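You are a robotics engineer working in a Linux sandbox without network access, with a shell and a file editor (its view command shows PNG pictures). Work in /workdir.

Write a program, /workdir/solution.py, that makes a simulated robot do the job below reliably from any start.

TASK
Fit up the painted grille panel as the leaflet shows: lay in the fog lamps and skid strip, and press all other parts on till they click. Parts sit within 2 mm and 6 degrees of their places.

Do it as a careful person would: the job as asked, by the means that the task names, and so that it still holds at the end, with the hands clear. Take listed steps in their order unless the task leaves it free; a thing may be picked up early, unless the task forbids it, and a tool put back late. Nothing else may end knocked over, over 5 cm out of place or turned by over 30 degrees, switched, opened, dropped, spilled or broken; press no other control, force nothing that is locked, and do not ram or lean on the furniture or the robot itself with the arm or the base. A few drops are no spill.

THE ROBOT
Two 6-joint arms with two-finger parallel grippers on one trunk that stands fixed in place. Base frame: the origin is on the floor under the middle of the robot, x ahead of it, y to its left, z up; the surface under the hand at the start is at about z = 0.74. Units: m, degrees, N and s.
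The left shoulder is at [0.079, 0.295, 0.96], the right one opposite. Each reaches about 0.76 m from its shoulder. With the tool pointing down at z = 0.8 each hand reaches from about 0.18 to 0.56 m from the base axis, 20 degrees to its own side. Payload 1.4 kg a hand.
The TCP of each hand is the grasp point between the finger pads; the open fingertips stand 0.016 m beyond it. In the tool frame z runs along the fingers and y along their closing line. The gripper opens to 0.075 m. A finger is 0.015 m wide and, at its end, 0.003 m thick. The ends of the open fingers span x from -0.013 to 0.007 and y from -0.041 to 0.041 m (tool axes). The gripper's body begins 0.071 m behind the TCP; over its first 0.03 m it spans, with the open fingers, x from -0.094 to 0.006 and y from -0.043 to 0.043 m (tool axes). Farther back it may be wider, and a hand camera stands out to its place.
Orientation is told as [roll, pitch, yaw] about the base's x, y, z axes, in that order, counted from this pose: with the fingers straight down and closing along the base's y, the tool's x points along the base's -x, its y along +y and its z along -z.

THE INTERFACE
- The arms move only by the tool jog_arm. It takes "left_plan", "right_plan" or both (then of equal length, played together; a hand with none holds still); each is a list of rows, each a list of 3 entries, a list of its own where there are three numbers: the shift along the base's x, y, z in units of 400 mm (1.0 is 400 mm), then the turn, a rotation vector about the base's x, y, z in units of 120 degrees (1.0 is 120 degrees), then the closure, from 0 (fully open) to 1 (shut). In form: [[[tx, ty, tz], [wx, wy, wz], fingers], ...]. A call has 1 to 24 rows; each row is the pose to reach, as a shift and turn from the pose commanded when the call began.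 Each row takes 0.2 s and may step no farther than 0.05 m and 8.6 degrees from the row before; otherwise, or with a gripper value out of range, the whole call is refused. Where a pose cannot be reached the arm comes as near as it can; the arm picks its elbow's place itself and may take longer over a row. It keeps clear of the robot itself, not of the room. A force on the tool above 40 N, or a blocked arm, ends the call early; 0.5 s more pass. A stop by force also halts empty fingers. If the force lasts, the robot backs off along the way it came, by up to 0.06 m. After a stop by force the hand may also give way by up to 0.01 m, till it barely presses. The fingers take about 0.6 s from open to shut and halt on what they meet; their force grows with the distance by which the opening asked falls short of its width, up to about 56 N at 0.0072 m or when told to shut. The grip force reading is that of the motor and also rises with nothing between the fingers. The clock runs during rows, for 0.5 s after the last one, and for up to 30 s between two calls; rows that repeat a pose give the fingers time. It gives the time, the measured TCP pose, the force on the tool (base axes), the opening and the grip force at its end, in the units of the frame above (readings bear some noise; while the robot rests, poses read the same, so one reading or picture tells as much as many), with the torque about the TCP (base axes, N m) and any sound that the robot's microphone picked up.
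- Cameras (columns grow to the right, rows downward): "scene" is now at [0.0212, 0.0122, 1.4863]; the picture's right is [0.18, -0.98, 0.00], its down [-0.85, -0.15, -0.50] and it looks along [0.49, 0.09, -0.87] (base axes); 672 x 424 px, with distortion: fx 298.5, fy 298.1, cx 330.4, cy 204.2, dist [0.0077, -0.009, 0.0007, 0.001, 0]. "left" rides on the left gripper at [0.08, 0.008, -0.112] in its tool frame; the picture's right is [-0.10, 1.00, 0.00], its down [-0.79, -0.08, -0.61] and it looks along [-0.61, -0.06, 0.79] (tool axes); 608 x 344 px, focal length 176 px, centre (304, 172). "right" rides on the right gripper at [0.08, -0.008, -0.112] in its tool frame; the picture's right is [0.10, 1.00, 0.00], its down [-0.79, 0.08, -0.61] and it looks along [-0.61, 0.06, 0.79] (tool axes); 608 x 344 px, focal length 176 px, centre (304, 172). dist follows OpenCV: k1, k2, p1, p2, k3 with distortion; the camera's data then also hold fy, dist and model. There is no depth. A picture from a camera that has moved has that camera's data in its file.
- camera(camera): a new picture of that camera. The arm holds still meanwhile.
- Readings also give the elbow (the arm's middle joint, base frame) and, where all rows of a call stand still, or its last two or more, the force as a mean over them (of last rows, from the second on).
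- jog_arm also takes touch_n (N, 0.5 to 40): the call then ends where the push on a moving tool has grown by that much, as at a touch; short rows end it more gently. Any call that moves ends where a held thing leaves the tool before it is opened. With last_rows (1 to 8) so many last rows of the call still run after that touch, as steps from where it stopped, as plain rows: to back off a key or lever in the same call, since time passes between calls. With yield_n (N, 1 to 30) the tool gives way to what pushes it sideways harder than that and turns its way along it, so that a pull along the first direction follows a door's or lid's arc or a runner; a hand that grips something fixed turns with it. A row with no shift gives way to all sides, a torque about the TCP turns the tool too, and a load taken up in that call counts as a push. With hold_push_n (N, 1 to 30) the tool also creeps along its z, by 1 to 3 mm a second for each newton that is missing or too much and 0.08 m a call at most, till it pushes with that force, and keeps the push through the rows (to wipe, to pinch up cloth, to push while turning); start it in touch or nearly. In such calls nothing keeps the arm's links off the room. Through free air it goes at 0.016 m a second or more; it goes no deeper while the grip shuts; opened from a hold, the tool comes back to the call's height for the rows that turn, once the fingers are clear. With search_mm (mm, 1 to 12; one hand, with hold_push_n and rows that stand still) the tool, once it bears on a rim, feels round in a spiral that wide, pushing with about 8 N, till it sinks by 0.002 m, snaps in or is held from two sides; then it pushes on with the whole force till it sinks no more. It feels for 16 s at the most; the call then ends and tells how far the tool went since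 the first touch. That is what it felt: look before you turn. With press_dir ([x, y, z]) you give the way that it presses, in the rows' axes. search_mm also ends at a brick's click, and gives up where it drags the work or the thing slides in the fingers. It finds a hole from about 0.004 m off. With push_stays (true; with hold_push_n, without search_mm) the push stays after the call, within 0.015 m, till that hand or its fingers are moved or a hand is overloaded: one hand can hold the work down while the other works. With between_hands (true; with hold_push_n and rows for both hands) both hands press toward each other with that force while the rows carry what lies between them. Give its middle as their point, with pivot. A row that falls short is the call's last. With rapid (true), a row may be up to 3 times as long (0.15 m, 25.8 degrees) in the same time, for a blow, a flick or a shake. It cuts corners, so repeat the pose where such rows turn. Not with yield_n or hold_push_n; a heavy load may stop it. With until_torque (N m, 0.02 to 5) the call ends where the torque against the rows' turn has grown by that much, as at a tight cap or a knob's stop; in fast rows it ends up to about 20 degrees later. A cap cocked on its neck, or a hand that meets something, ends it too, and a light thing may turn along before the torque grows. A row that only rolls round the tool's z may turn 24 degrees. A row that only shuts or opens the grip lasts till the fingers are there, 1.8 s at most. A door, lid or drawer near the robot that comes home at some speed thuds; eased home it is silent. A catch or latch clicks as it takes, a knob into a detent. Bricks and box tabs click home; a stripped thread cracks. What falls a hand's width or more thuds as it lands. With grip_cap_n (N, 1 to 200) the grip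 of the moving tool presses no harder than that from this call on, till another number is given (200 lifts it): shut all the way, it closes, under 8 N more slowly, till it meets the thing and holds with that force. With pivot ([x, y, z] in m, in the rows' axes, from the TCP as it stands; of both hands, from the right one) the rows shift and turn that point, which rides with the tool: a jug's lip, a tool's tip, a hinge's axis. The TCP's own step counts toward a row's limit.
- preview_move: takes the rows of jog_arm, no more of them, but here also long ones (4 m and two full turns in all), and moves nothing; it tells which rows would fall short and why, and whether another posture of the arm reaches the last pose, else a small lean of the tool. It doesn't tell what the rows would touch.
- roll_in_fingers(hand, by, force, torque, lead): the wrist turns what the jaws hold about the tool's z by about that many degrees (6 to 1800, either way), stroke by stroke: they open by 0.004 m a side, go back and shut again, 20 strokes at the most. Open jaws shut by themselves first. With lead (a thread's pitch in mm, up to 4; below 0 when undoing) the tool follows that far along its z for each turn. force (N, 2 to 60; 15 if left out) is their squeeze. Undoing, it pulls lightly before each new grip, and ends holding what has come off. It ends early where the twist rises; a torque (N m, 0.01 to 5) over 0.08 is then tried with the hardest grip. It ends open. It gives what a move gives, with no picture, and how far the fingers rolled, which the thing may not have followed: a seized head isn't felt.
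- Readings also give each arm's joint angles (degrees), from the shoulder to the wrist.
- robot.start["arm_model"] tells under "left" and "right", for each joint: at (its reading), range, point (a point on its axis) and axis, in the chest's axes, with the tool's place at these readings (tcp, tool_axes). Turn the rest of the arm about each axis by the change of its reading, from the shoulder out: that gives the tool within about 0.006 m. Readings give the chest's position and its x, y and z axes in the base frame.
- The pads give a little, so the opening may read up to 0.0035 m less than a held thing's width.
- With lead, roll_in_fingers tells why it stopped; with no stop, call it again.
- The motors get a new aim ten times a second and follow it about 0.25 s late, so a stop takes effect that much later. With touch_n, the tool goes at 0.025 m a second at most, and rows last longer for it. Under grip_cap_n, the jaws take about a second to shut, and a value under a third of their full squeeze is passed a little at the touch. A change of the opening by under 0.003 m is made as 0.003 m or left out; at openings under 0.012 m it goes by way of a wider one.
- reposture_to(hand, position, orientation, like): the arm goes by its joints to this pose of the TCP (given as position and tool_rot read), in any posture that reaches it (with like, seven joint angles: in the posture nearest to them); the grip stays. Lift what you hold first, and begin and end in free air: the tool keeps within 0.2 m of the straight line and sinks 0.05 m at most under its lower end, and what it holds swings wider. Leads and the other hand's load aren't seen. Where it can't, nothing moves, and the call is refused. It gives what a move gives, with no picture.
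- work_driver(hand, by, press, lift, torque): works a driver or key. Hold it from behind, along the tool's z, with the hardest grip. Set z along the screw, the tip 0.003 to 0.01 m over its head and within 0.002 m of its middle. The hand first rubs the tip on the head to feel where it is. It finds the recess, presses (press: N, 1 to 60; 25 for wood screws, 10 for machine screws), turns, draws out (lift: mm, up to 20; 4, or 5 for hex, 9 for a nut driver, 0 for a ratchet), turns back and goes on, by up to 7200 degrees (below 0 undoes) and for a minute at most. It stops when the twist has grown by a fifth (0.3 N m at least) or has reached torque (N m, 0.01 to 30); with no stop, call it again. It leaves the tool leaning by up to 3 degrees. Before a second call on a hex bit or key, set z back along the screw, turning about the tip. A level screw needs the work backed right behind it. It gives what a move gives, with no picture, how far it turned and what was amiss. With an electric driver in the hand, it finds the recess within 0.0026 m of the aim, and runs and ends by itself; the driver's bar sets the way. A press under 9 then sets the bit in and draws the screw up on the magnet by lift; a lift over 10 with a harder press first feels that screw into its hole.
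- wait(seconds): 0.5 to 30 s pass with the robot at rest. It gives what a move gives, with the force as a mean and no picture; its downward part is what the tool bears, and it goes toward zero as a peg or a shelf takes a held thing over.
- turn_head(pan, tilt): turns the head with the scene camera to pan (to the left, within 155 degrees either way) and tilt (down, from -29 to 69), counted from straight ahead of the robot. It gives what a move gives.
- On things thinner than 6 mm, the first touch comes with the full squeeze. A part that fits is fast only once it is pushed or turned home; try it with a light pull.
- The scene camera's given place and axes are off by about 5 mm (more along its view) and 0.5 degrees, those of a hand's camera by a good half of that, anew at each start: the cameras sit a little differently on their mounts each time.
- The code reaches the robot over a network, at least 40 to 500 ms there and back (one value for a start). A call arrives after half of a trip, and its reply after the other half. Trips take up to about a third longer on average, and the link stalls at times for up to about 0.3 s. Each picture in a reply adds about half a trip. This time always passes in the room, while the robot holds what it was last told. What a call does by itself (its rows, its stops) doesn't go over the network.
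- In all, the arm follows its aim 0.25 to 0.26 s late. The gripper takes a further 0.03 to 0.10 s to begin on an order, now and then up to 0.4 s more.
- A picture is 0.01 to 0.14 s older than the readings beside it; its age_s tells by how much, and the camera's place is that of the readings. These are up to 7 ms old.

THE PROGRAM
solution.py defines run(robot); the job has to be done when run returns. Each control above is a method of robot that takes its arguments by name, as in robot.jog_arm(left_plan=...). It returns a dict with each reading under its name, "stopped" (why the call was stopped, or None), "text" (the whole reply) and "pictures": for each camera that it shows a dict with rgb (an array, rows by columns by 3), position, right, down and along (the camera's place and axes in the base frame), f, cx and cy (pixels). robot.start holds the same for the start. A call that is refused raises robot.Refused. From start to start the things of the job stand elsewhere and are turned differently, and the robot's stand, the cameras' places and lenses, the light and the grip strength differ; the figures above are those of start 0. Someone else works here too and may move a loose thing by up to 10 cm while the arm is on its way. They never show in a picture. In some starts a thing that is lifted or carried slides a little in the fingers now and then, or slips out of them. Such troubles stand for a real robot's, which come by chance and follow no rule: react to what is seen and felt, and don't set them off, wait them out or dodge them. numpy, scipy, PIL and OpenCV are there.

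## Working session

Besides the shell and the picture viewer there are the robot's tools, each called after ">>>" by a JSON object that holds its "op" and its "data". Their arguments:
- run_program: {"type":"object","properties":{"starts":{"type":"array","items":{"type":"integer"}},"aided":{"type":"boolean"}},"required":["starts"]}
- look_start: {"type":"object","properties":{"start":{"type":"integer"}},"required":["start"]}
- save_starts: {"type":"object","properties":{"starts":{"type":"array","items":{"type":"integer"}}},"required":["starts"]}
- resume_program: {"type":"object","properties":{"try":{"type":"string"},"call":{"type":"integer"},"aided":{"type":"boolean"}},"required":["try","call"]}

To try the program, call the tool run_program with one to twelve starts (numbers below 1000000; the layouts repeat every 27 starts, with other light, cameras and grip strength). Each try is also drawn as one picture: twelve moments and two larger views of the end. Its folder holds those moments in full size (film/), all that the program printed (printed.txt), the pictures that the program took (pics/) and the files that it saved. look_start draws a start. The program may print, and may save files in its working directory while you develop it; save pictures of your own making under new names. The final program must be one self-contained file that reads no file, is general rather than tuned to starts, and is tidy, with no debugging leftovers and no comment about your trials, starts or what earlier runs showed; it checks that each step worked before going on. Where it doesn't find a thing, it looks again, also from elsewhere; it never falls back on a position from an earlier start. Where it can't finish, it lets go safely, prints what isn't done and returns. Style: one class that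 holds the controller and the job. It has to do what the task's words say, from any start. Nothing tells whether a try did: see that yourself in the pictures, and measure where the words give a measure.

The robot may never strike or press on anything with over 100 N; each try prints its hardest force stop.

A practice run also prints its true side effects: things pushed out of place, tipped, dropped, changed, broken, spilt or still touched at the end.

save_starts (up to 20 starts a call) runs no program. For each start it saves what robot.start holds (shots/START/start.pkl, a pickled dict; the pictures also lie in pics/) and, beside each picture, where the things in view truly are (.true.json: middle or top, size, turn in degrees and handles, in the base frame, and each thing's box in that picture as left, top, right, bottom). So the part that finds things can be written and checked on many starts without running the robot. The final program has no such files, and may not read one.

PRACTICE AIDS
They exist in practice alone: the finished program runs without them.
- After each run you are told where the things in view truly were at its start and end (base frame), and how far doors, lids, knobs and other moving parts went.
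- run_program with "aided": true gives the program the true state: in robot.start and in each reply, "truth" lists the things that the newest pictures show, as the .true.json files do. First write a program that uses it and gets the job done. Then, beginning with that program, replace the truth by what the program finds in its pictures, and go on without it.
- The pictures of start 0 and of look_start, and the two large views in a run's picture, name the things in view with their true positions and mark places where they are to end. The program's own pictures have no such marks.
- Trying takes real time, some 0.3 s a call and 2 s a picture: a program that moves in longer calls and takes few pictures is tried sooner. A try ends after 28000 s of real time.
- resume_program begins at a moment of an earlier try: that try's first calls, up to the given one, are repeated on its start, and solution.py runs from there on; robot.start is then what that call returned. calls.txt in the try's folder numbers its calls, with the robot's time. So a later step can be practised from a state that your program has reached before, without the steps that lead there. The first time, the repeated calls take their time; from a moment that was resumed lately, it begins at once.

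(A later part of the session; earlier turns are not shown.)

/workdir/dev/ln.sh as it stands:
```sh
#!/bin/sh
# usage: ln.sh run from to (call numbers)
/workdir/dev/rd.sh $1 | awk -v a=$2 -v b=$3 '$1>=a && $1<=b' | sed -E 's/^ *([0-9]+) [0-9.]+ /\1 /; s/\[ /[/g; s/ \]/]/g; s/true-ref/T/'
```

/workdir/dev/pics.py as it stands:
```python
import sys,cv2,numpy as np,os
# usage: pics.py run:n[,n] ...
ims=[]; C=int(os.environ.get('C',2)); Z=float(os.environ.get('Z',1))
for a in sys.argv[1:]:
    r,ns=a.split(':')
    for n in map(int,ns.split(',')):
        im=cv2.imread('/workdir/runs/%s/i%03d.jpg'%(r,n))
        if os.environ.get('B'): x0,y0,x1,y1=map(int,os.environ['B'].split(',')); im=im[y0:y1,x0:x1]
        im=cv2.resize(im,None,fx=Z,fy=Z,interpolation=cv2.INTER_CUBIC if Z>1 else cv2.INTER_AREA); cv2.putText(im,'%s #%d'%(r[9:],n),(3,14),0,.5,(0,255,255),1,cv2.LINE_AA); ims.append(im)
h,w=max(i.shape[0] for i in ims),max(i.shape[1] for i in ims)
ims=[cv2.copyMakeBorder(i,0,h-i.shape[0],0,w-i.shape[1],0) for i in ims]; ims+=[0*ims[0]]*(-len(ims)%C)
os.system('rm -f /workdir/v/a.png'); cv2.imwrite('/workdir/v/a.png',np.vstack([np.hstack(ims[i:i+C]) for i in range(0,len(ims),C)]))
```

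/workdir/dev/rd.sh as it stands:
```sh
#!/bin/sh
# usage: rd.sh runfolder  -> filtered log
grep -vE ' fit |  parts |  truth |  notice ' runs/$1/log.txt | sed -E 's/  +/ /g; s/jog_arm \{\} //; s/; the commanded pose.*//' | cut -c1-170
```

```bash
cd /workdir && dev/ln.sh 018_start12 1 210 | cut -c1-220; grep -m3 -A2 SURVEY runs/018_start12/log.txt | cut -c1-700; grep notice runs/018_start12/log.txt | head -8 | cut -c1-300
```

```text
5 SURVEY #1 {'s4': -1, 's3': -1} extra 0 block 1
37 SURVEY #14 {'s4': -1, 's3': -1} extra 0 block 1
37 LOOKROUND longest chrome slat
47 PLAN s4 left cost 167 at [192. 273.] [-14 9 -85] -> [-14 9 137] w11 STOP [400.9 462.2] #17 T [2. 4. 0.] yaw -83 tilt 0
51 sight #18 [-4.3 8.5 22.7 -0.4 -0.2 -0.2] T [1.4 3.2 0.] yaw -83 tilt 0
53 felt 1.8 True
54 sight #19 [0.2 2.5 0.9 -0.6 -0.5 0.5] T [0.8 2.6 0.] yaw -83 tilt 0
61 picked #19 gap 11.6 grip [-0.3 0. 0.6 -0. -0.5 -0.] T [-0.2 2.4 0.3] yaw -83 tilt 0
65 #20 at [-0.6 -1.3 18.9 -0.3 -0.1 0.1] Fz -0 T [-0.9 5.8 20.] yaw 140 tilt 15
71 PLAN s4 left cost 1 at [402. 469.5] [0 0 -41] -> [0 0 -85] w12 seat #21 T [2. 3.5 0.] yaw 140 tilt 0
74 sight #22 [-1.6 -0.2 15.4 -0.4 0.4 0.2] T [0.9 5.3 0.] yaw 140 tilt 0
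76 felt -0.7 True
77 sight #23 [-0.1 -0.2 -6.7 -0.3 -0. 0.1] T [1. 5.2 0.] yaw 140 tilt 0
82 picked #24 gap 11.2 grip [1.3 -0.5 0.8 -0. -1.1 0.2] T [1.3 5.1 -0.1] yaw 139 tilt 0
85 #25 at [-3.3 -0.7 20.7 -0.4 0.3 0.3] Fz -1 T [1.2 7.3 22.] yaw 96 tilt 1
87 #26 at [-0.3 -0.4 10.3 -0.3 0.3 0.3] Fz -0 T [1.2 4.3 11.] yaw 96 tilt 1
89 #27 at [1.3 -0.9 -0.1 -0.2 -0.2 -0.2] Fz 7 T [1.2 2.3 1.] yaw 95 tilt 0
90 inserted s4
100 F [-0.3, -0.1, 18.4] w 0.0 heard: snap
101 press s4 left L0/-0 [10, 18, 5] ok
104 PLAN s3 left cost 21 at [297. 118.5] [0 -4 -78] -> [0 -4 -85] w12 seat #29 
107 sight #30 [0.1 -0.2 38.8 0.3 -0.2 0.8] 
109 felt -0.2 True
110 sight #31 [-1.9 1. -6.5 0. -0.4 -0.2] 
115 picked #32 gap 11.2 grip [0.1 0.3 0.6 -0. 0.5 0.7] 
117 #33 at [-0.8 1.8 23. -0.2 -0.2 0.2] Fz -1 
119 #34 at [-2.1 1.6 11.5 -0.1 0.1 0.4] Fz 0 
121 #35 at [0.8 -0.2 -1.1 0.4 -0.2 -0.1] Fz 5 
122 inserted s3
136 press s3 left L0/0 [14, 21, 23, 28, 30, 2] NOCLICK
137 PRINT Trouble: the long chrome slat didn't click.
151 press s3 left L0/-0 [11, 18, 25, 27, 30, 35, 2] NOCLICK
152 PRINT Trouble: the long chrome slat didn't click.
159 TAKEBACK gap 11.2
162 #39 at [-45.2 -164.7 -15.1 -0.4 1.1 5.2] Fz 1 
168 PLAN s3 left cost 54 at [298.5 114.] [0 -20 -79] -> [0 -20 -85] w12 seat #40 
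171 sight #41 [11.7 -0.8 36. 0.3 -0.1 0.6] 
174 felt 0.1 True
175 sight #42 [-2.7 1. -6. -0.2 -0.3 0.3] 
181 picked #43 gap 10.9 grip [0.9 0. 0.5 0. 0.1 0.] 
183 #44 at [0. 0.3 22.9 0. 0.1 -0.] Fz 0 
185 #45 at [-0.9 -0.9 10.4 -0.3 0.2 -0.1] Fz -1 
187 #46 at [-0.1 0.3 -0.9 -0.2 0.1 0.1] Fz 6 
188 inserted s3
206 press s3 left L0/-0 [12, 19, 24, 28, 31, 5] NOCLICK
207 PRINT Trouble: the long chrome slat didn't click.
   5   14.0 SURVEY #1 {'s4': -1, 's3': -1} extra 0 block 1
   5   14.0   parts run(0.63,0.48)w1.2 fog(0.57,0.31)w1.3 sens(0.55,-0.22)w1.3 ring(0.57,0.54)w1.4 rivet(0.56,-0.03)p0.9 radar(0.47,-0.30)w1.2 rivet(0.48,-0.17)p1.0 sens(0.45,-0.45)w1.1 cam(0.39,-0.29)w1.2 ring(0.38,0.40)w1.4 tow(0.37,-0.16)p0.8 rivet(0.30,-0.12)w1.1 s1(0.29,0.14)p0.6 run(0.27,0.32)w1.0 s2(0.24,-0.07)w1.2 strip(0.37,-0.38)w1.3 fog(0.21,0.45)p0.7 rivet(0.21,-0.27)p0.6
   5   14.0   truth fog(0.574,0.310,0.758)t0 fog(0.209,0.452,0.758)t0 strip(0.369,-0.372,0.746)t0 s4(0.194,0.277,0.747)t0 s3(0.180,0.020,0.747)t0 s2(0.238,-0.065,0.747)t0 s1(0.291,0.147,0.747)t0 ring(0.385,0.408,0.749)t0 ring(0.572,0.544,0.749)t0 run(0.633,0.479,0.749)t0 run(0.267,0.320,0.749)t0 sens(0.447,-0.452,0.750)t0 sens(0.551,-0.221,0.750)t0 radar(0.472,-0.292,0.748)t0 cam(0.394,-0.283,0.751)t90 tow(0.369,-0.163,0.748)t0
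--
  37   92.2 SURVEY #14 {'s4': -1, 's3': -1} extra 0 block 1
  37   92.2   parts run(0.63,0.48)w1.2 fog(0.57,0.31)w1.3 sens(0.55,-0.22)w1.3 ring(0.57,0.54)w1.4 radar(0.47,-0.30)w1.2 sens(0.45,-0.46)w1.2 cam(0.39,-0.29)w1.2 ring(0.38,0.40)w1.4 rivet(0.30,-0.12)w1.2 run(0.27,0.32)w1.0 s2(0.24,-0.07)w1.2 strip(0.37,-0.38)w1.3 rivet(0.56,-0.03)p0.9 rivet(0.48,-0.17)p1.0 tow(0.37,-0.16)p0.8 s1(0.29,0.14)p0.6 fog(0.21,0.45)p0.7 rivet(0.21,-0.27)p0.6
  37   92.2   truth fog(0.574,0.310,0.758)t0 fog(0.209,0.452,0.758)t0 strip(0.369,-0.372,0.746)t0 s4(0.194,0.277,0.747)t0 s3(0.180,0.020,0.747)t0 s2(0.238,-0.065,0.747)t0 s1(0.291,0.147,0.747)t0 ring(0.385,0.408,0.749)t0 ring(0.572,0.544,0.749)t0 run(0.633,0.479,0.749)t0 run(0.267,0.320,0.749)t0 sens(0.447,-0.452,0.750)t0 sens(0.551,-0.221,0.750)t0 radar(0.472,-0.292,0.748)t0 cam(0.394,-0.283,0.751)t90 tow(0.369,-0.163,0.748)t0
   5   14.0   notice #1 run(0.63,0.48)w1.2 fog(0.57,0.31)w1.3 sens(0.55,-0.22)w1.3 ring(0.57,0.54)w1.4 rivet(0.56,-0.03)p0.9 radar(0.47,-0.30)w1.2 rivet(0.48,-0.17)p1.0 sens(0.45,-0.45)w1.1 cam(0.39,-0.29)w1.2 ring(0.38,0.40)w1.4 tow(0.37,-0.16)p0.8 rivet(0.30,-0.12)w1.1 s1(0.29,0.14)p0.6 run(0.27,0
  37   92.2   notice #14 run(0.63,0.48)w1.2 fog(0.57,0.31)w1.3 sens(0.55,-0.22)w1.3 ring(0.57,0.54)w1.4 radar(0.47,-0.30)w1.2 sens(0.45,-0.46)w1.2 cam(0.39,-0.29)w1.2 ring(0.38,0.40)w1.4 rivet(0.30,-0.12)w1.2 run(0.27,0.32)w1.0 s2(0.24,-0.07)w1.2 strip(0.37,-0.38)w1.3 | extra 
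  40  105.5   notice #15 rivet(0.30,-0.12)w1.2 s2(0.24,-0.07)w1.1 rivet(0.21,-0.27)w1.0 s1(0.18,-0.01)p0.4 | extra 
  42  113.1   notice #16 ring(0.38,0.41)w1.4 run(0.27,0.32)w1.1 s2(0.24,-0.07)w1.3 s4(0.19,0.27)p0.8 | extra 
  47  133.6   notice #17 run(0.27,0.32)w1.0 s4(0.19,0.27)w0.9 fog(0.21,0.45)p1.2 s1(0.18,0.04)p0.6 | extra 
  71  183.9   notice #21 run(0.63,0.48)w1.1 ring(0.57,0.54)w1.3 s4(0.40,0.47)w1.0 | extra 
 104  244.3   notice #29 rivet(0.30,-0.12)w1.2 s3(0.30,0.12)p0.5 | extra 
 168  354.7   notice #40 ring(0.38,0.41)p1.1 s3(0.30,0.11)p0.5 | extra 
```

```bash
cd /workdir && cat dev/notice.py; cat dev/dettest.py | head -30; python3 dev/pics.py 018_start12:1,29,30,40
```

```text
exec(open('/workdir/dev/lib.py').read())
SHORT={k.name:n for k,n in zip(LEAFLET,['s4','s3','s2','s1','fog','ring','run','sens','tow','cam','radar','strip','rivet'])}
def brief(parts): return ' '.join('%s%s(%.3f,%.3f)%s%.1f'%(SHORT[p.kind.name],'/%d'%round(p.tilt/DEG) if p.tilt!=p.kind.tilt else '',*middle(p)[:2],'w' if p.whole else 'p',p.worth) for p in parts)
def replay(R,n):
    e=next(r for r in R.R if r['what']=='notice' and r['n']==n); p=R.pic(n); p.pose=e['pose']
    fitted=[SimpleNamespace(kind=KINDS[k],pose=T) for k,T,f,t in e['parts'] if f]
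    view=lay_out(p,[(PANEL,e['panel']),*bodies_of(fitted),(PLATFORM,shift()),*bod(e['hiding'])])
    kinds=[k for k in LEAFLET for _ in range(len(k.seats)-len(of_kind(fitted,k)))]
    return e,p,view,kinds
def topim(p,view,found=(),bulky=None,box=(100,700,200,1000)):
    im=sample(p.rgb,project(p,apply(inverse(p.pose),MAP_POINTS))); im[~view.seen]*=.45
    if bulky is not None: im[bulky&grown(~bulky,.002)]=(255,0,0)
    im=im.clip(0,255).astype(np.uint8)
    for m in found:
        k=hull_of([m[0].covered]); im[grown(k,.002)&~k]=(0,255,0)
    return im[box[0]:box[1],box[2]:box[3]][::-1,::-1]
if __name__=='__main__':
    ims=[]
    for a in sys.argv[1:]:
        r,ns=a.split(':'); R=Rec(r)
        for n in map(int,ns.split(',')):
            e,p,view,kinds=replay(R,n); bulky=set_aside_bulky(view); found=find_things(view,[(k,k.tilt) for k in LEAFLET if any(k is x for x in kinds)])
            print(r,n,brief([m[0] for m in found])); ims.append(label(topim(p,view,found,bulky),'%s #%d'%(r[9:],n)))
    z=float(os.environ.get('Z',.8)); save('a',cv2.resize(grid(ims,int(os.environ.get('C',2))),None,fx=z,fy=z,interpolation=cv2.INTER_AREA))
exec(open('/workdir/dev/lib.py').read())
SHORT={k.name:n for k,n in zip(LEAFLET,['s4','s3','s2','s1','fog','ring','run','sens','tow','cam','radar','strip','rivet'])}
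def show(p,parts,bodies=(),z=2,tall=None):
    im=cv2.resize(p.rgb,None,fx=z,fy=z,interpolation=cv2.INTER_CUBIC).clip(0,255).astype(np.uint8); Ti=inverse(p.pose)
    px=lambda P:(project(p,apply(Ti,P))+.5)*z-.5
    if tall is not None:
        for c in cv2.findContours(np.uint8(tall),cv2.RETR_EXTERNAL,cv2.CHAIN_APPROX_SIMPLE)[0]: cv2.polylines(im,[np.int32(px(MAP_POINTS[c[:,0,1],c[:,0,0]]))],True,(255,0,0),1)
    for s,T in bodies: cv2.polylines(im,[cv2.convexHull(np.int32(px(apply(T,s.corners))))],True,(0,0,255),1)
    for q in parts:
        for s in q.kind.shape.solids[:3]: cv2.polylines(im,[cv2.convexHull(np.int32(px(apply(q.pose,s))*16))],True,(0,255,0),1,cv2.LINE_AA,4)
        c=px(apply(q.pose,q.kind.shape.centre)); cv2.putText(im,'%s %.2f'%(SHORT[q.kind.name],q.quality),(int(c[0])+8,int(c[1])-12),0,.42,(160,0,160),1,cv2.LINE_AA)
    return im
def compare(parts,T):
    out=[]; used=set()
    for t in T:
        k=KINDS.get(t['name'])
        if not k: continue
        d=[norm(apply(q.pose,q.kind.shape.centre)[:2]-t['centre'][:2]) for q in parts]+[9]
        i=int(np.argmin(d))
        if d[i]>.03: out.append('miss '+SHORT[k.name]+('' if 'box' in t else '*')); continue
        q=parts[i]; used.add(i); dy=(q.yaw/DEG-t['yaw']+(180 if k.tilt else 90))%(360 if k.tilt else 180)-(180 if k.tilt else 90)
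        if q.kind is not k: out.append('WRONG %s as %s q%.2f w%.2f'%(SHORT[k.name],SHORT[q.kind.name],q.quality,q.whole))
        elif k.length and abs(dy)>(12 if k.length<.1 else 2): out.append('yaw %s %d'%(SHORT[k.name],dy))
        elif q.quality<.5: out.append('low %s %.2f'%(SHORT[k.name],q.quality))
    return out+['extra %s %.2f'%(SHORT[q.kind.name],q.quality) for i,q in enumerate(parts) if i not in used]
SHORT['label']='label'
def armbodies(r):
    out=[]
    for h in ('left','right'):
        T=toolread(r,h); out+=[(FINGERS[s],T@shift(y=s*.0375)) for s in (1,-1)]
```

View /workdir/v/a.png

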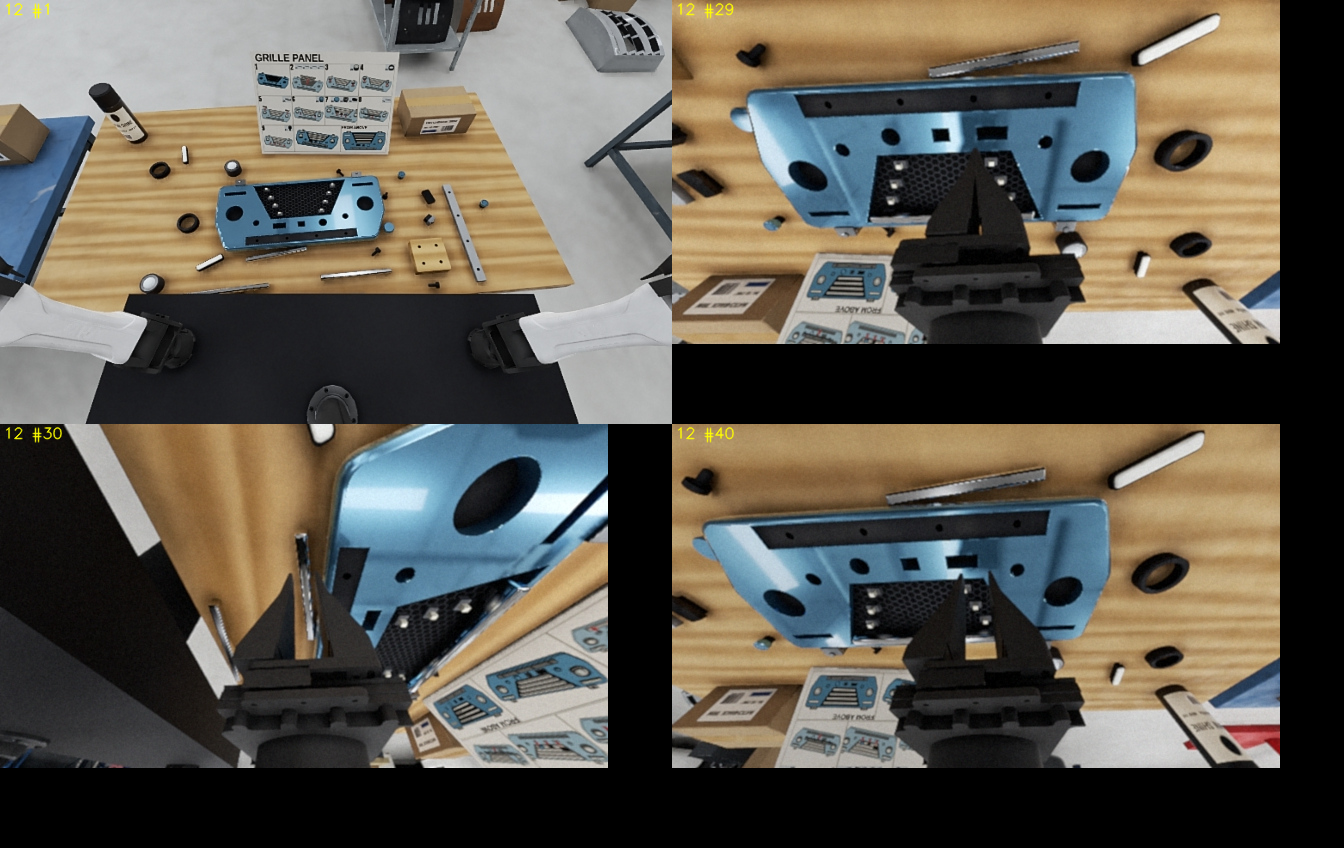

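```bash
cd /workdir
dev/ln.sh 018_start3 70 175 | cut -c1-150; cat dev/diperr.py | head -50
```

```text
71 PLAN s3 left cost 22 at [378. -45.] [0 -36 -85] -> [0 -36 -84] w12 seat #22 T [1. 0. 0.] yaw -85 tilt 0
75 sight #23 [10.7 1.3 14.5 -0.2 -0.1 -0.] T [0.6 -0.5 -0.] yaw -85 tilt 0
77 felt 0.3 True
78 sight #24 [-4.5 0.3 -4. 0.2 -0.1 0.5] T [0.4 -0.5 -0.] yaw -85 tilt 0
84 picked #25 gap 11.2 grip [-1.4 0.5 0.4 0.2 0.2 0.4] T [0.6 -0.5 -0.] yaw -85 tilt 0
86 #26 at [-0.5 -2.2 20.3 0.1 0.7 0.2] Fz -1 T [-1.5 -1.1 21.] yaw -84 tilt 1
88 #27 at [-1. -0.9 10.3 -0.3 0.3 0.2] Fz 1 T [-0.5 -0.1 11.] yaw -84 tilt 0
90 #28 at [-0.5 1.1 6.1 0. -0.5 0.3] Fz 5 T [1.5 -0.1 7.] yaw -84 tilt 1
92 #29 at [-1. 0.7 1. -0.5 -0.3 0.2] Fz 4 T [1.5 -0.1 4.] yaw -84 tilt 2
93 inserted s3
106 press s3 left L29/0 [11, 17, 23, 25, 29, 1] NOCLICK
107 PRINT Trouble: the long chrome slat didn't click.
117 press s3 left L30/-0 [10, 17, 23, 25, 6] NOCLICK
118 PRINT Trouble: the long chrome slat didn't click.
128 TAKEBACK gap 11.2
131 #33 at [40.6 -214.6 -10.7 0. 0.5 -0.8] Fz 0 
137 PLAN s3 left cost 22 at [379.5 -49.5] [0 -36 -86] -> [0 -36 -84] w12 seat #34 T [-0.5 -0.5 0.] yaw -86 tilt 0
140 sight #35 [11.1 -0.2 16. -0.1 0.1 -0.1] T [-0.3 -0.6 -0.] yaw -86 tilt 0
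142 felt 0.0 True
143 sight #36 [-3.6 -0.9 -4.9 0.2 0.3 -0.] T [-0.4 -0.3 -0.] yaw -86 tilt 0
148 picked #37 gap 10.8 grip [1.1 -0. -0.4 -0.1 0.3 -0.4] T [0.1 -0.1 -0.1] yaw -85 tilt 1
150 #38 at [-1.8 -0.7 21.2 -0.3 0.7 0.4] Fz -1 T [-0.5 0.9 22.] yaw -84 tilt 1
152 #39 at [-1.8 -1.9 9.1 -0.6 0.2 0.1] Fz 0 T [-1.5 0.9 10.] yaw -85 tilt 1
154 #40 at [2.5 6.4 8.4 1.1 -1. 0.2] Fz 6 T [6.5 -2.1 9.] yaw -84 tilt 1
156 #41 at [0. -0. 1.2 0.2 -0.2 0.] Fz 3 T [0.5 -0.1 1.] yaw -85 tilt 0
157 inserted s3
169 F [-2.7, 1.3, 18.1] w 0.0 heard: snap
170 press s3 left L36/0 [11, 18, 1] ok
174 PLAN s2 left cost 12 at [349.5 -64.5] [0 -32 -85] -> [0 -32 -84] w12 seat #43 T [0.5 -0.5 0.] yaw 95 tilt 0
import re,sys,glob,numpy as np,collections
np.set_printoptions(precision=1,suppress=True,linewidth=200)
# estimate error (true - believed) of the held part just above the seat, in the frame of the grip (x along tool)
D=collections.defaultdict(list)
for f in sorted(glob.glob('/workdir/runs/%s_start*/log.txt'%sys.argv[1])):
    st=f.split('start')[1].split('/')[0]; tries=[]
    for l in open(f):
        if ' PLAN ' in l:
            k=l.split()[3]; g=np.array(re.findall(r'\[(.*?)\]',l)[2].split(),float); tries=[t for t in tries if t[0]==k]+[(k,l.split()[4],g,[])] if ' seat ' in l else tries+[('x','',g,[])]
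        m=re.search(r'#(\d+) at \[(.*?)\].*true-ref \[(.*?)\]',l)
        if m: tries[-1][3].append((np.array(m[2].split(),float),np.array(m[3].split(),float)))
        if ' inserted ' in l and tries[-1][3]:
            ref=tries[-1][3][-1][1]
            for k,h,g,A in tries:
                A=[a for a in A if abs(a[0][0])<10]
                if k=='x' or len(A)<3: continue
                c,s=np.cos(np.radians(g[2])),np.sin(np.radians(g[2])); R=np.array([[c,s,0],[-s,c,0],[0,0,1]])
                E=np.array([R@(t-ref*[1,1,0])-a[:3] for a,t in A[:-1]])
                D[k].append((st,h[0],int(g[1]),len(A)-2,E.mean(0)))
            tries=[]
for k,v in D.items():
    E=np.array([a[-1] for a in v]); print(k,'median',np.median(E,0),'sd',E.std(0))
    if k in sys.argv[2:]:
        for a in sorted(v,key=lambda a:a[2]): print('    ',*a)
A=[(a[2],a[1],k,*a[-1]) for k,v in D.items() for a in v if k not in('cam','rivet') and abs(a[-1][1])<2]
for lo,hi in((-60,-33),(-32,-25),(-24,-13),(-12,-3),(-2,2),(3,10),(11,18),(19,40)):
    for name,sel in(('small',lambda k:k in('sens','tow','radar','run')),('big',lambda k:k in('fog','ring')),('long',lambda k:k[0]=='s' and k!='sens')):
        B=np.array([a[3:] for a in A if lo<=a[0]<=hi and sel(a[2])])
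        print('%4d %-5s n%2d'%(lo,name,len(B)),*(('x%5.1f(%.1f) z%5.1f'%(np.median(B[:,0]),B[:,0].std(),np.median(B[:,2])),) if len(B) else (' '*18,)),end=' | ')
    print()
```

```bash
cd /workdir && dev/ln.sh 018_start2 565 665 | cut -c1-130;  grep -h "PLAN radar" runs/01[78]_start*/log.txt | cut -c1-110
```

```text
569 F [0.6, -0.5, 17.9] w 0.0 heard: snap
570 press cam right L0/0 [11, 18, 2] ok
575 PLAN radar right cost 2 at [355.5 -531.] [0 -16 2] -> [0 -16 5] w46 seat #139 T [-0.5 0. -0.5] yaw -90 tilt 0
579 sight #140 [3.7 1.1 16.6 0.7 -0.1 1.2] T [-0.2 -1.1 -0.5] yaw -90 tilt 0
581 felt -0.8 True
582 sight #141 [-3.7 -0.7 -10.6 0.1 -0.1 -0.1] T [-0.3 -1.3 -0.5] yaw -90 tilt 0
586 picked #142 gap 44.5 grip [-0.1 0.1 0.6 -0. -0.7 -0.1] T [-1.5 -2. 0.8] yaw -90 tilt 0
590 #143 at [0.1 -0.2 24.1 0.1 0.1 0.] Fz 1 T [-1.4 -2.1 25.5] yaw -84 tilt 1
592 #144 at [0.8 -1.1 12.1 0. 0.1 0.] Fz 1 T [-2.4 -3.1 13.5] yaw -84 tilt 1
594 #145 at [-0.6 0.5 6.5 0.3 0.2 0.] Fz 7 T [-0.4 -2.1 8.5] yaw -84 tilt 1
596 #146 at [-0.8 1.8 5.8 0.4 0.1 0.] Fz 7 T [0.6 -1.1 7.5] yaw -84 tilt 1
598 #147 at [-1.1 1. 6.6 0.2 0.2 0.1] Fz 6 T [-0.4 -1.1 7.5] yaw -84 tilt 1
600 #148 at [0.7 -1.7 6.4 -0.2 -0.1 0.1] Fz 8 T [-2.4 -3.1 7.5] yaw -84 tilt 1
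602 #149 at [-0.7 3.2 5.8 0.5 0.1 -0.2] Fz 6 T [1.6 -1.1 7.5] yaw -85 tilt 1
604 #150 at [2.2 -1.5 6.7 -0. -0.1 -0.3] Fz 7 T [-2.4 -4.1 8.5] yaw -85 tilt 1
606 #151 at [0.6 -0.3 6.5 0.4 0.3 -0.2] Fz 9 T [-1.4 -3.1 8.5] yaw -85 tilt 1
608 #152 at [0.4 -0.1 6.5 0.2 0.1 -0.] Fz 7 T [-1.4 -2.1 7.5] yaw -85 tilt 1
610 #153 at [3.1 -4.2 6.5 -0.4 -0.4 -0.1] Fz 7 T [-5.4 -6.1 8.5] yaw -85 tilt 2
612 #154 at [-0.2 0. 6.3 0.1 0. 0.] Fz 6 T [-1.4 -2.1 7.5] yaw -85 tilt 1
614 #155 at [1.1 -1.7 6.4 -0.2 -0.1 -0.1] Fz 7 T [-2.4 -3.1 7.5] yaw -85 tilt 1
616 #156 at [0.3 -2. 6.4 -0. 0. -0.1] Fz 8 T [-3.4 -3.1 7.5] yaw -85 tilt 1
618 #157 at [-3.7 2.9 6.4 0.4 0.3 0.] Fz 5 T [1.6 1.9 7.5] yaw -85 tilt 1
620 #158 at [0.1 -2.9 6.4 0.2 -0.1 -0.] Fz 6 T [-4.4 -3.1 7.5] yaw -85 tilt 1
620 PRINT Trouble: the radar cover doesn't go in.
625 #159 at [576.7 -120.7 -5.1 0.5 0.1 -5.5] Fz 1 
632 PLAN radar right cost 2 at [355.5 -531.] [0 -16 -91] -> [0 -16 95] w24 seat #160 T [-0.5 -1. 0.5] yaw -90 tilt 0
635 sight #161 [4.4 1.5 15.1 -0.9 -0.2 -2.1] T [-0.1 -2. 0.5] yaw -90 tilt 0
637 felt -0.6 True
638 sight #162 [-3.3 -0.6 -10.7 0.1 0.1 0.3] T [0.1 -1.8 0.5] yaw -90 tilt 0
643 picked #163 gap 22.4 grip [-0.3 0. 0.9 0.1 -0.8 0.1] T [0.1 0. 0.8] yaw -90 tilt 0
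647 #164 at [-0.3 1.1 23.8 0.1 -0.1 -0.2] Fz -1 T [0.6 -3.1 24.5] yaw 95 tilt 1
649 #165 at [-0.8 1.7 10.3 0.5 0.3 0.] Fz 0 T [-0.4 -4.1 10.5] yaw 95 tilt 1
651 #166 at [1.6 -0.1 1. 0.1 -0.2 0.3] Fz 4 T [1.6 -2.1 1.5] yaw 96 tilt 1
652 inserted radar
662 F [-1.4, -0.3, 19.2] w 0.0 heard: snap
663 press radar right L4/-0 [11, 19, 5] ok
 512  949.0 PLAN radar left cost 13 at [ 277.5 -282. ] [  0 -36 -81] -> [  0 -36  -1] w46 seat #137 true-ref [
 608 1229.5 PLAN radar right cost 3 at [ 472.5 -288. ] [  0 -16  54] -> [  0 -16   6] w46 seat #139 true-ref [
 539 1169.7 PLAN radar right cost 0 at [ 450. -327.] [  0  -4 -34] -> [ 0 -4 93] w24 seat #137 true-ref [ 2.  
 543 1053.0 PLAN radar right cost 12 at [ 445.5 -294. ] [  0 -36  23] -> [  0 -36  90] w24 seat #138 true-ref 
 519 1038.1 PLAN radar right cost 7 at [ 489.  -397.5] [  0 -24  70] -> [  0 -24  83] w24 seat #133 true-ref [
 576 1132.6 PLAN radar right cost 7 at [ 489.  -397.5] [  0 -28 -20] -> [  0 -28  -7] w46 seat #156 true-ref [
 517 1021.0 PLAN radar left cost 7 at [ 312.  -205.5] [   0  -28 -103] -> [  0 -28 -84] w24 seat #132 true-ref
 576 1119.8 PLAN radar right cost 8 at [ 315.  -205.5] [  0 -28  79] -> [  0 -28  96] w24 seat #155 true-ref [
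 684 1279.1 PLAN radar left cost 0 at [283.5 -91.5] [   0    0 -100] -> [ 0  0 96] w24 seat #182 true-ref [-0.
 575 1081.5 PLAN radar right cost 19 at [ 654. -108.] [  0 -36  52] -> [  0 -36  -3] w46 seat #153 true-ref [ 
 670 1435.0 PLAN radar right cost 4 at [ 445.5 -417. ] [  0 -20  74] -> [  0 -20  92] w24 seat #180 true-ref [
 727 1542.7 PLAN radar right cost 5 at [ 447.  -418.5] [  0 -20 -16] -> [  0 -20   2] w46 seat #203 true-ref [
 614 1234.5 PLAN radar left cost 0 at [330.  -64.5] [  0  -4 -57] -> [  0  -4 -95] w24 seat #149 true-ref [ 0.
 575 1084.7 PLAN radar right cost 2 at [ 355.5 -531. ] [  0 -16   2] -> [  0 -16   5] w46 seat #139 true-ref [
 632 1179.1 PLAN radar right cost 2 at [ 355.5 -531. ] [  0 -16 -91] -> [  0 -16  95] w24 seat #160 true-ref [
 599 1181.6 PLAN radar right cost 7 at [ 489. -399.] [  0 -24  70] -> [  0 -24  83] w24 seat #157 true-ref [ 1
 656 1278.7 PLAN radar right cost 7 at [ 489.  -400.5] [  0 -28 -20] -> [  0 -28  -7] w46 seat #178 true-ref [
 713 1381.1 PLAN radar right cost 33 at [ 492.  -397.5] [ 0  0 70] -> [ 0  0 74] w24 STOP [359.8 -50.5] #199 t
 736 1436.8 PLAN radar left cost 0 at [360.  -52.5] [   0    0 -106] -> [  0   0 -97] w24 seat #203 true-ref [
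 645 1226.9 PLAN radar right cost 7 at [ 397.5 -256.5] [  0 -28  33] -> [  0 -28   1] w46 seat #149 true-ref [
 701 1314.5 PLAN radar right cost 10 at [ 400.5 -255. ] [  0 -32 -57] -> [  0 -32  91] w24 seat #170 true-ref 
 617 1460.6 PLAN radar right cost 12 at [ 654.  -196.5] [  0 -32   3] -> [  0 -32  -4] w46 seat #147 true-ref 
```

```bash
cd /workdir && cat dev/seefit.py; python3 dev/diperr.py 018 radar run | cut -c1-160; grep -E "#14[0-2] fit" runs/018_start2/log.txt
```

```text
exec(open('/workdir/dev/lib.py').read())
# usage: seefit.py run:n[,n..] ... -> each part fit in those pictures
ims=[]; half=int(os.environ.get('H',36)); cols=int(os.environ.get('C',4)); size=int(os.environ.get('S',300))
for a in sys.argv[1:]:
    r,ns=a.split(':'); R=Rec(r)
    for n in map(int,ns.split(',')):
        p=R.pic(n); F=[f for f in R.fits if f['n']==n and f['name']!='panel']
        if os.environ.get('LAST'): F=F[-1:]
        for f in F: ims.append(crop(p,f,[asfit(p,f)],half,size,'%s #%d %.2f'%(r[9:],n,f['share'])))
save('a',grid(ims,cols))
s4 median [-1.2  0.3  1.1] sd [1.  3.1 0.5]
s3 median [ 0.1 -0.   0.5] sd [1.1 1.1 0.6]
s2 median [-0.8 -0.   0.5] sd [0.8 0.3 0.5]
s1 median [-1.  -0.1  0.6] sd [0.9 0.2 0.3]
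fog median [-2.   0.  -0.2] sd [1.2 0.6 0.6]
ring median [-0.7  0.3  1.4] sd [0.8 0.5 0.9]
run median [-0.5 -0.2  0.2] sd [1.8 1.6 0.5]
     10 l -40 8 [-0.5 -0.6 -0.2]
     20 l -36 3 [-1.3 -2.6  0.2]
     3 r -28 5 [-0.5 -0.2  0.1]
     5 l -28 1 [ 1.   2.3 -0.2]
     5 r -28 4 [ 1.4 -2.  -0.2]
     20 l -24 14 [-6.   3.7  0.8]
     6 l -24 1 [-1.8  1.9  0.5]
     20 r -16 1 [-0.2  0.5 -0.1]
     10 r -4 1 [-0.6 -0.1  1.4]
     2 l 0 2 [ 0.  -0.3  0.6]
     6 r 0 1 [-0.7  0.2  0.6]
     2 r 4 1 [ 0.5 -0.8  0.5]
     3 l 16 2 [ 0.7 -0.2 -0.2]
sens median [-1.  -0.1  0.1] sd [0.9 0.5 0.5]
tow median [0.2 0.4 1.4] sd [0.6 0.6 1.1]
cam median [-1.2  0.9 -0.9] sd [1.8 0.7 0.1]
radar median [-1.7  0.   0.5] sd [1.6 0.4 0.5]
     5 r -32 3 [-2.  -0.2  0.3]
     6 r -32 4 [-0.4 -0.9  0.5]
     20 r -28 14 [-5.7 -0.6  0.7]
     5 r -28 14 [-1.8 -0.   0.1]
     20 r -24 14 [-1.7  0.6  0.2]
     2 r -16 14 [-3.2  0.2  1.4]
     2 r -16 1 [-0.8  0.2  0.4]
     10 l -4 1 [-0.8  0.   1. ]
     20 l 0 3 [-0.7  0.2  1.7]
strip median [-0.5  0.3  0.5] sd [0.5 0.5 0.4]
 -60 small n 4 x -1.5(0.9) z -0.1 |  -60 big   n 7 x -2.7(1.2) z -0.4 |  -60 long  n 5 x  0.1(1.3) z  0.8 | 
 -32 small n 6 x -1.6(1.8) z  0.2 |  -32 big   n 1 x -0.5(0.0) z  0.9 |  -32 long  n 4 x -1.1(1.1) z  0.4 | 
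 -24 small n 6 x -1.6(0.9) z  0.5 |  -24 big   n 0                    |  -24 long  n 9 x -1.5(0.6) z  0.6 | 
 -12 small n 2 x -0.7(0.1) z  1.2 |  -12 big   n 0                    |  -12 long  n 7 x -0.9(0.4) z  0.8 | 
  -2 small n11 x -0.2(0.5) z  0.6 |   -2 big   n13 x -0.9(0.8) z  1.2 |   -2 long  n 2 x -0.9(0.8) z  0.3 | 
   3 small n 3 x  0.5(0.6) z  1.4 |    3 big   n 3 x -0.6(0.9) z  0.5 |    3 long  n 0                    | 
  11 small n 2 x  0.8(0.1) z  0.0 |   11 big   n 0                    |   11 long  n 4 x  0.1(0.2) z  1.1 | 
  19 small n 0                    |   19 big   n 0                    |   19 long  n 0                    | 
 579 1093.5       #140 fit panel share 0.90 len 97 surprise 1.7
 579 1093.5       #140 fit radar cover share 0.92 len 44 surprise 1.4
 582 1096.7       #141 fit panel share 0.90 len 85 surprise 1.9
 582 1096.7       #141 fit radar cover share 0.81 len 40 surprise 1.8
 585 1100.0       #142 fit panel share 0.98 len 85 surprise 1.6
 585 1100.0       #142 fit radar cover share 0.79 len 31 surprise 3.5
```

```bash
cd /workdir && cat src/c_vision.py
```

```text
# Pictures. A body is a shape with its pose.

SCENE_SIGMA = [4 * MM, 4 * MM, 8 * MM, 0.4 * DEG, 0.4 * DEG, 0.4 * DEG]


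def read_picture(data):
    pose = shift(*data["position"])
    left, _, right = np.linalg.svd(np.array([data["right"], data["down"], data["along"]], float).T)
    pose[:3, :3] = left @ right
    return SimpleNamespace(rgb=np.asarray(data["rgb"], np.float32), pose=pose,
                           focal=np.array([data["f"], data.get("fy", data["f"])], float),
                           middle=np.array([data["cx"], data["cy"]]) - 0.5,
                           lens=np.array(data.get("dist", np.zeros(5)), float))


def project(picture, points):
    """Pixels of points in the camera's frame."""
    flat = points[..., :2] / np.maximum(points[..., 2:], MM)
    if picture.lens.any():
        k1, k2, p1, p2, k3 = picture.lens
        square = np.minimum((flat**2).sum(-1, keepdims=True), 3)
        flat = flat * (1 + square * (k1 + square * (k2 + square * k3)) + 2 * flat @ [[p2], [p1]]) + square * [p2, p1]
    return flat * picture.focal + picture.middle


def in_frame(picture, pixels, margin=3):
    return ((pixels > margin) & (pixels < np.array(picture.rgb.shape[1::-1]) - 1 - margin)).all(-1)


def sample(image, pixels):
    """Values of an image at a two-dimensional array of pixels."""
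    return cv2.remap(image, pixels.astype(np.float32), None, cv2.INTER_LINEAR, borderMode=cv2.BORDER_REPLICATE)


def unit(vectors):
    return vectors / (norm(vectors)[..., None] + 1e-12)


def moved(pose, bodies):
    return [(shape, pose @ own) for shape, own in bodies]


def cast(bodies, rays):
    """Distance and colour of what unit rays from the origin meet first."""
    distance, colour = np.full(len(rays), np.inf), np.full(len(rays), WOOD)
    for shape, pose in bodies:
        near = np.flatnonzero(norm(np.cross(rays, apply(pose, shape.centre))) < shape.radius)
        if len(near):
            normals = shape.planes[:, :3] @ pose[:3, :3].T
            slope = rays[near] @ normals.T + 1e-12
            reach = (normals @ pose[:3, 3] - shape.planes[:, 3]) / slope
            enter = np.maximum.reduceat(np.where(slope < 0, reach, 0), shape.starts, 1)
            enter[enter >= np.minimum.reduceat(np.where(slope > 0, reach, np.inf), shape.starts, 1)] = np.inf
            nearer = enter.min(1) < distance[near]
            distance[near[nearer]] = enter.min(1)[nearer]
            colour[near[nearer]] = shape.colours[enter.argmin(1)[nearer]]
    return distance, colour


def outline(picture, bodies, others):
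    """Points on the visible outlines of bodies in the camera's frame, with the colour step across each."""
    found = []
    for shape, pose in bodies:
        facing = (shape.faces * (inverse(pose)[:3, 3] - shape.points)[:, None]).sum(-1)
        rim = facing[:, 0] * facing[:, 1] < 0
        found.append(np.column_stack([apply(pose, shape.points[rim]), shape.steps[rim] @ pose[:3, :3].T,
                                      shape.faces[rim].sum(1) @ pose[:3, :3].T, shape.paint[rim]]))
    found = np.vstack(found)
    found = found[(found[:, 2] > 0.02) & in_frame(picture, project(picture, found[:, :3]))]
    points, steps, paint = found[:, :3], found[:, 3:6], found[:, 9].astype(int)
    outward = unit(np.cross(points, steps))
    outward *= np.sign((outward * found[:, 6:9]).sum(1))[:, None]
    along = project(picture, points + steps / 2) - project(picture, points - steps / 2)
    across = unit(along[:, ::-1] * [1, -1])
    scale = ((project(picture, points + 1e-5 * outward) - project(picture, points)) * across).sum(1) / 1e-5
    rays = unit(points + np.array([-2, 0.02, 1.5])[:, None, None] * outward / (np.abs(scale)[:, None] + 1e-6))
    distance, colour = (a.reshape(3, -1) for a in cast(bodies + others, rays.reshape(-1, 3)))
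    seen = (distance > norm(points) - [[0.02], [0.0005], [0.02]]).all(0) & (colour[1:] != paint).all(0)
    return SimpleNamespace(points=points[seen], across=(across * np.sign(scale)[:, None])[seen],
                           contrast=unit(PALETTE[colour[2]] - PALETTE[paint])[seen],
                           weight=np.minimum(norm(along) / 3, 1)[seen])


def search(picture, belief, place, edges):
    """The state, among those the belief allows, that lays the outline best on the picture."""
    root = root_of(belief)
    every = slice(None, None, 1 + len(edges.points) // 250)
    points, across, contrast, weight = edges.points[every], edges.across[every], edges.contrast[every], edges.weight[every]
    pixels = project(picture, apply(place(np.vstack([belief.mean, belief.mean + 0.01 * root.T])), points))
    ways, sizes, _ = np.linalg.svd((pixels[1:] - pixels[0]).reshape(len(root), -1) / 0.01, full_matrices=False)
    spread = norm(sizes) / np.sqrt(len(points))
    basis = (root @ ways[:, :6]).T
    random = np.random.default_rng(0)
    trials = np.vstack([np.zeros(6), random.normal(size=(1500, 6)) * random.uniform(0.5, 1.6, (1500, 1))])
    best, scatter = trials[:1], 1.0
    while scatter * spread > 0.6:
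        reach = np.clip(0.4 * scatter * spread, 1, 6)
        image = cv2.GaussianBlur(picture.rgb, (0, 0), 0.6 * reach)
        pixels = project(picture, apply(place(belief.mean + trials @ basis), points))
        step = ((sample(image, pixels + reach * across) - sample(image, pixels - reach * across)) * contrast).sum(-1)
        score = 60 * np.tanh(step / 50) @ weight / weight.sum() - 0.5 * (trials**2).sum(1)
        best = trials[np.argsort(-score)[:20]]
        scatter *= 0.7
        jitter = random.normal(size=(500, 6)) * np.minimum(0.4 * scatter * sizes[0] / (sizes[:6] + 1e-9), 0.5 * scatter**0.5)
        trials = np.vstack([best, np.repeat(best, 25, 0) + jitter])
    return belief.mean + best[0] @ basis


def trace(picture, belief, place, bodies, others):
    """Fits the outline of bodies to a picture.

    place(states) gives the pose of the bodies' common frame in the camera's; others, in the camera's frame, may
    hide them. Returns the new belief, with the share and the length of the outline that was found.
    """
    def edges_at(state):
        pose = place(state)
        edges = outline(picture, moved(pose, bodies), others)
        edges.points = apply(inverse(pose), edges.points)
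        return edges

    def misfit(states):
        return ((project(picture, apply(place(states), edges.points)) - targets) * edges.across).sum(-1)

    unseen = SimpleNamespace(mean=belief.mean, cov=belief.cov, surprise=0.0, share=0.0, length=0.0)
    edges = edges_at(belief.mean)
    if edges.weight.sum() < 4 or len(edges.points) < 6:
        return unseen
    state = search(picture, belief, place, edges)
    image = cv2.GaussianBlur(picture.rgb, (0, 0), 0.7)
    for reach in (3, 2, 1.5):
        edges = edges_at(state)
        if edges.weight.sum() < 4:
            return unseen
        pixels = project(picture, apply(place(state), edges.points))
        offsets = np.arange(-reach - 1, reach + 1.1, 0.5)
        profile = (sample(image, pixels + offsets[:, None, None] * edges.across) * edges.contrast).sum(-1)
        slope = profile[2:] - profile[:-2]
        peaks = np.where((slope[1:-1] >= slope[2:]) & (slope[1:-1] > slope[:-2]), slope[1:-1], 0)
        index, column = (peaks / (1 + (offsets[2:-2, None] / reach) ** 2)).argmax(0), np.arange(len(pixels))
        before, peak, after = (slope[index + k, column] for k in range(3))
        fine = np.clip(0.25 * (after - before) / np.maximum(2 * peak - before - after, 1e-6), -0.25, 0.25)
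        targets = pixels + (offsets[index + 2] + fine)[:, None] * edges.across
        weight = edges.weight * np.clip((peaks[index, column] - 4) / 8, 1e-6, 1)
        sigma = 0.3 * np.sqrt((1 + weight.sum() / 60) / weight)
        fit = adjust(belief, misfit, sigma, state, outlier=0.6 * reach, shared=0.2)
        state = fit.mean
    fit.length = weight @ (np.abs(misfit(state)) < 1)
    fit.share = fit.length / edges.weight.sum()
    return fit


def top_view(picture, image, xs, ys, z):
    """An image of the picture, laid out on a level grid with x along its rows."""
    grid = np.stack(np.broadcast_arrays(xs[:, None], ys[None], z), -1)
    return sample(image, project(picture, apply(inverse(picture.pose), grid)))


def find_panel(picture):
    """Pose of the panel in the room, with x to the right and y away from the robot, and the camera's error."""
    cell = 4 * MM
    xs, ys = np.arange(0.05, 0.95, cell), np.arange(-0.7, 0.7, cell)
    view = top_view(picture, picture.rgb, xs, ys, PANEL_Z)
    blueness = np.clip(4 * (view[..., 2] - view[..., 0]) / (view.mean(-1) + 20), -1, 1)
    patches = [(np.multiply(PANEL_OUTLINE, [1.06, 1.12]), -1), (PANEL_OUTLINE, 1)] + [(h, -0.5) for h in PANEL_HOLES]
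    matches = []
    for yaw in np.arange(-120, -59, 1.5) * DEG:
        template = np.zeros((111, 151), np.float32)
        for patch, value in patches:
            cells = np.dot(patch, turn("z", yaw)[:2, :2].T) * MM / cell + [55, 75]
            cv2.fillPoly(template, [np.int32(16 * cells[:, ::-1])], value, shift=4)
        _, score, _, (column, row) = cv2.minMaxLoc(cv2.matchTemplate(blueness, template, cv2.TM_CCORR))
        matches.append((score, shift(xs[row + 55], ys[column + 75], PANEL_Z) @ turn("z", yaw)))
    rough = max(matches, key=lambda match: match[0])[1]
    belief = new_belief([*SCENE_SIGMA, 8 * MM, 8 * MM, 0, 0, 0, 2 * DEG])
    fit = trace(picture, belief, lambda s: inverse(picture.pose @ to_pose(s[..., :6])) @ rough @ to_pose(s[..., 6:]),
                [(PANEL, shift())], [])
    if fit.share < 0.6:
        raise RuntimeError("the panel isn't in sight")
    return rough @ to_pose(fit.mean[6:]), to_pose(fit.mean[:6])
```

```bash
cd /workdir && H=42 C=3 S=330 python3 dev/seefit.py 018_start2:140,141,142 018_start20:179,180,181 018_start20:94,95,96; dev/ln.sh 018_start20 656 680 | cut -c1-130; grep -E "#9[456] " runs/018_start20/log.txt | cut -c1-150
```

```text
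656 PLAN radar right cost 7 at [489. -400.5] [0 -28 -20] -> [0 -28 -7] w46 seat #178 T [2. -2.5 0.5] yaw 69 tilt 0
660 sight #179 [6.2 -0.9 14.9 1. -0. 1.6] T [0.2 -2.2 0.5] yaw 69 tilt 0
662 felt 0.1 True
663 sight #180 [-4.4 0.9 -9.7 -0.1 0.1 -0.] T [0.6 -2.6 0.5] yaw 69 tilt 0
669 picked #181 gap 45.0 grip [-1.5 -0. -0. -0. -0.7 -0.2] T [-0.3 -1.9 0.4] yaw 69 tilt 0
672 #182 at [0.6 -0.1 23.3 -0.3 -0.2 0.] Fz -0 T [-0.2 -3.9 23.5] yaw 84 tilt 1
674 #183 at [0.1 -0.5 14.6 -0.3 -0.1 -0.] Fz 0 T [-1.2 -2.9 14.5] yaw 84 tilt 1
676 #184 at [-0.8 0.1 7.6 0.5 -0.1 0.] Fz 6 T [-0.2 -1.9 8.5] yaw 84 tilt 0
678 #185 at [-5.6 3.1 7.3 0.9 0.7 0.4] Fz 4 T [2.8 2.1 7.5] yaw 84 tilt 1
680 #186 at [1.1 -0.2 7.5 0.2 -0.1 -0.1] Fz 8 T [-1.2 -3.9 7.5] yaw 84 tilt 0
 351  709.5       #94 fit panel share 0.95 len 117 surprise 2.0
 351  709.5       #94 fit running lamp share 0.97 len 89 surprise 1.5
 351  709.5   sight #94 [ 8.   0.6 17.6  0.6 -0.1  1.2] true-ref [ 1.9 -4.2 -0.5] yaw 108 tilt 0
 358  718.8       #95 fit panel share 0.94 len 103 surprise 2.8
 358  718.8       #95 fit running lamp share 0.88 len 71 surprise 2.2
 358  718.8   sight #95 [-3.3 -0.4 -9.4 -0.1  0.  -0.1] true-ref [ 2.  -4.2 -0.5] yaw 108 tilt 0
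 361  722.7       #96 fit panel share 0.96 len 110 surprise 2.0
 361  722.7       #96 fit running lamp share 0.89 len 74 surprise 4.5
 362  724.7  picked #96 gap 71.0 grip [-0.6 -0.1 -0.6  0.  -1.2 -0.1] true-ref [ 1.9 -4.7  0.3] yaw 108 tilt 0
```

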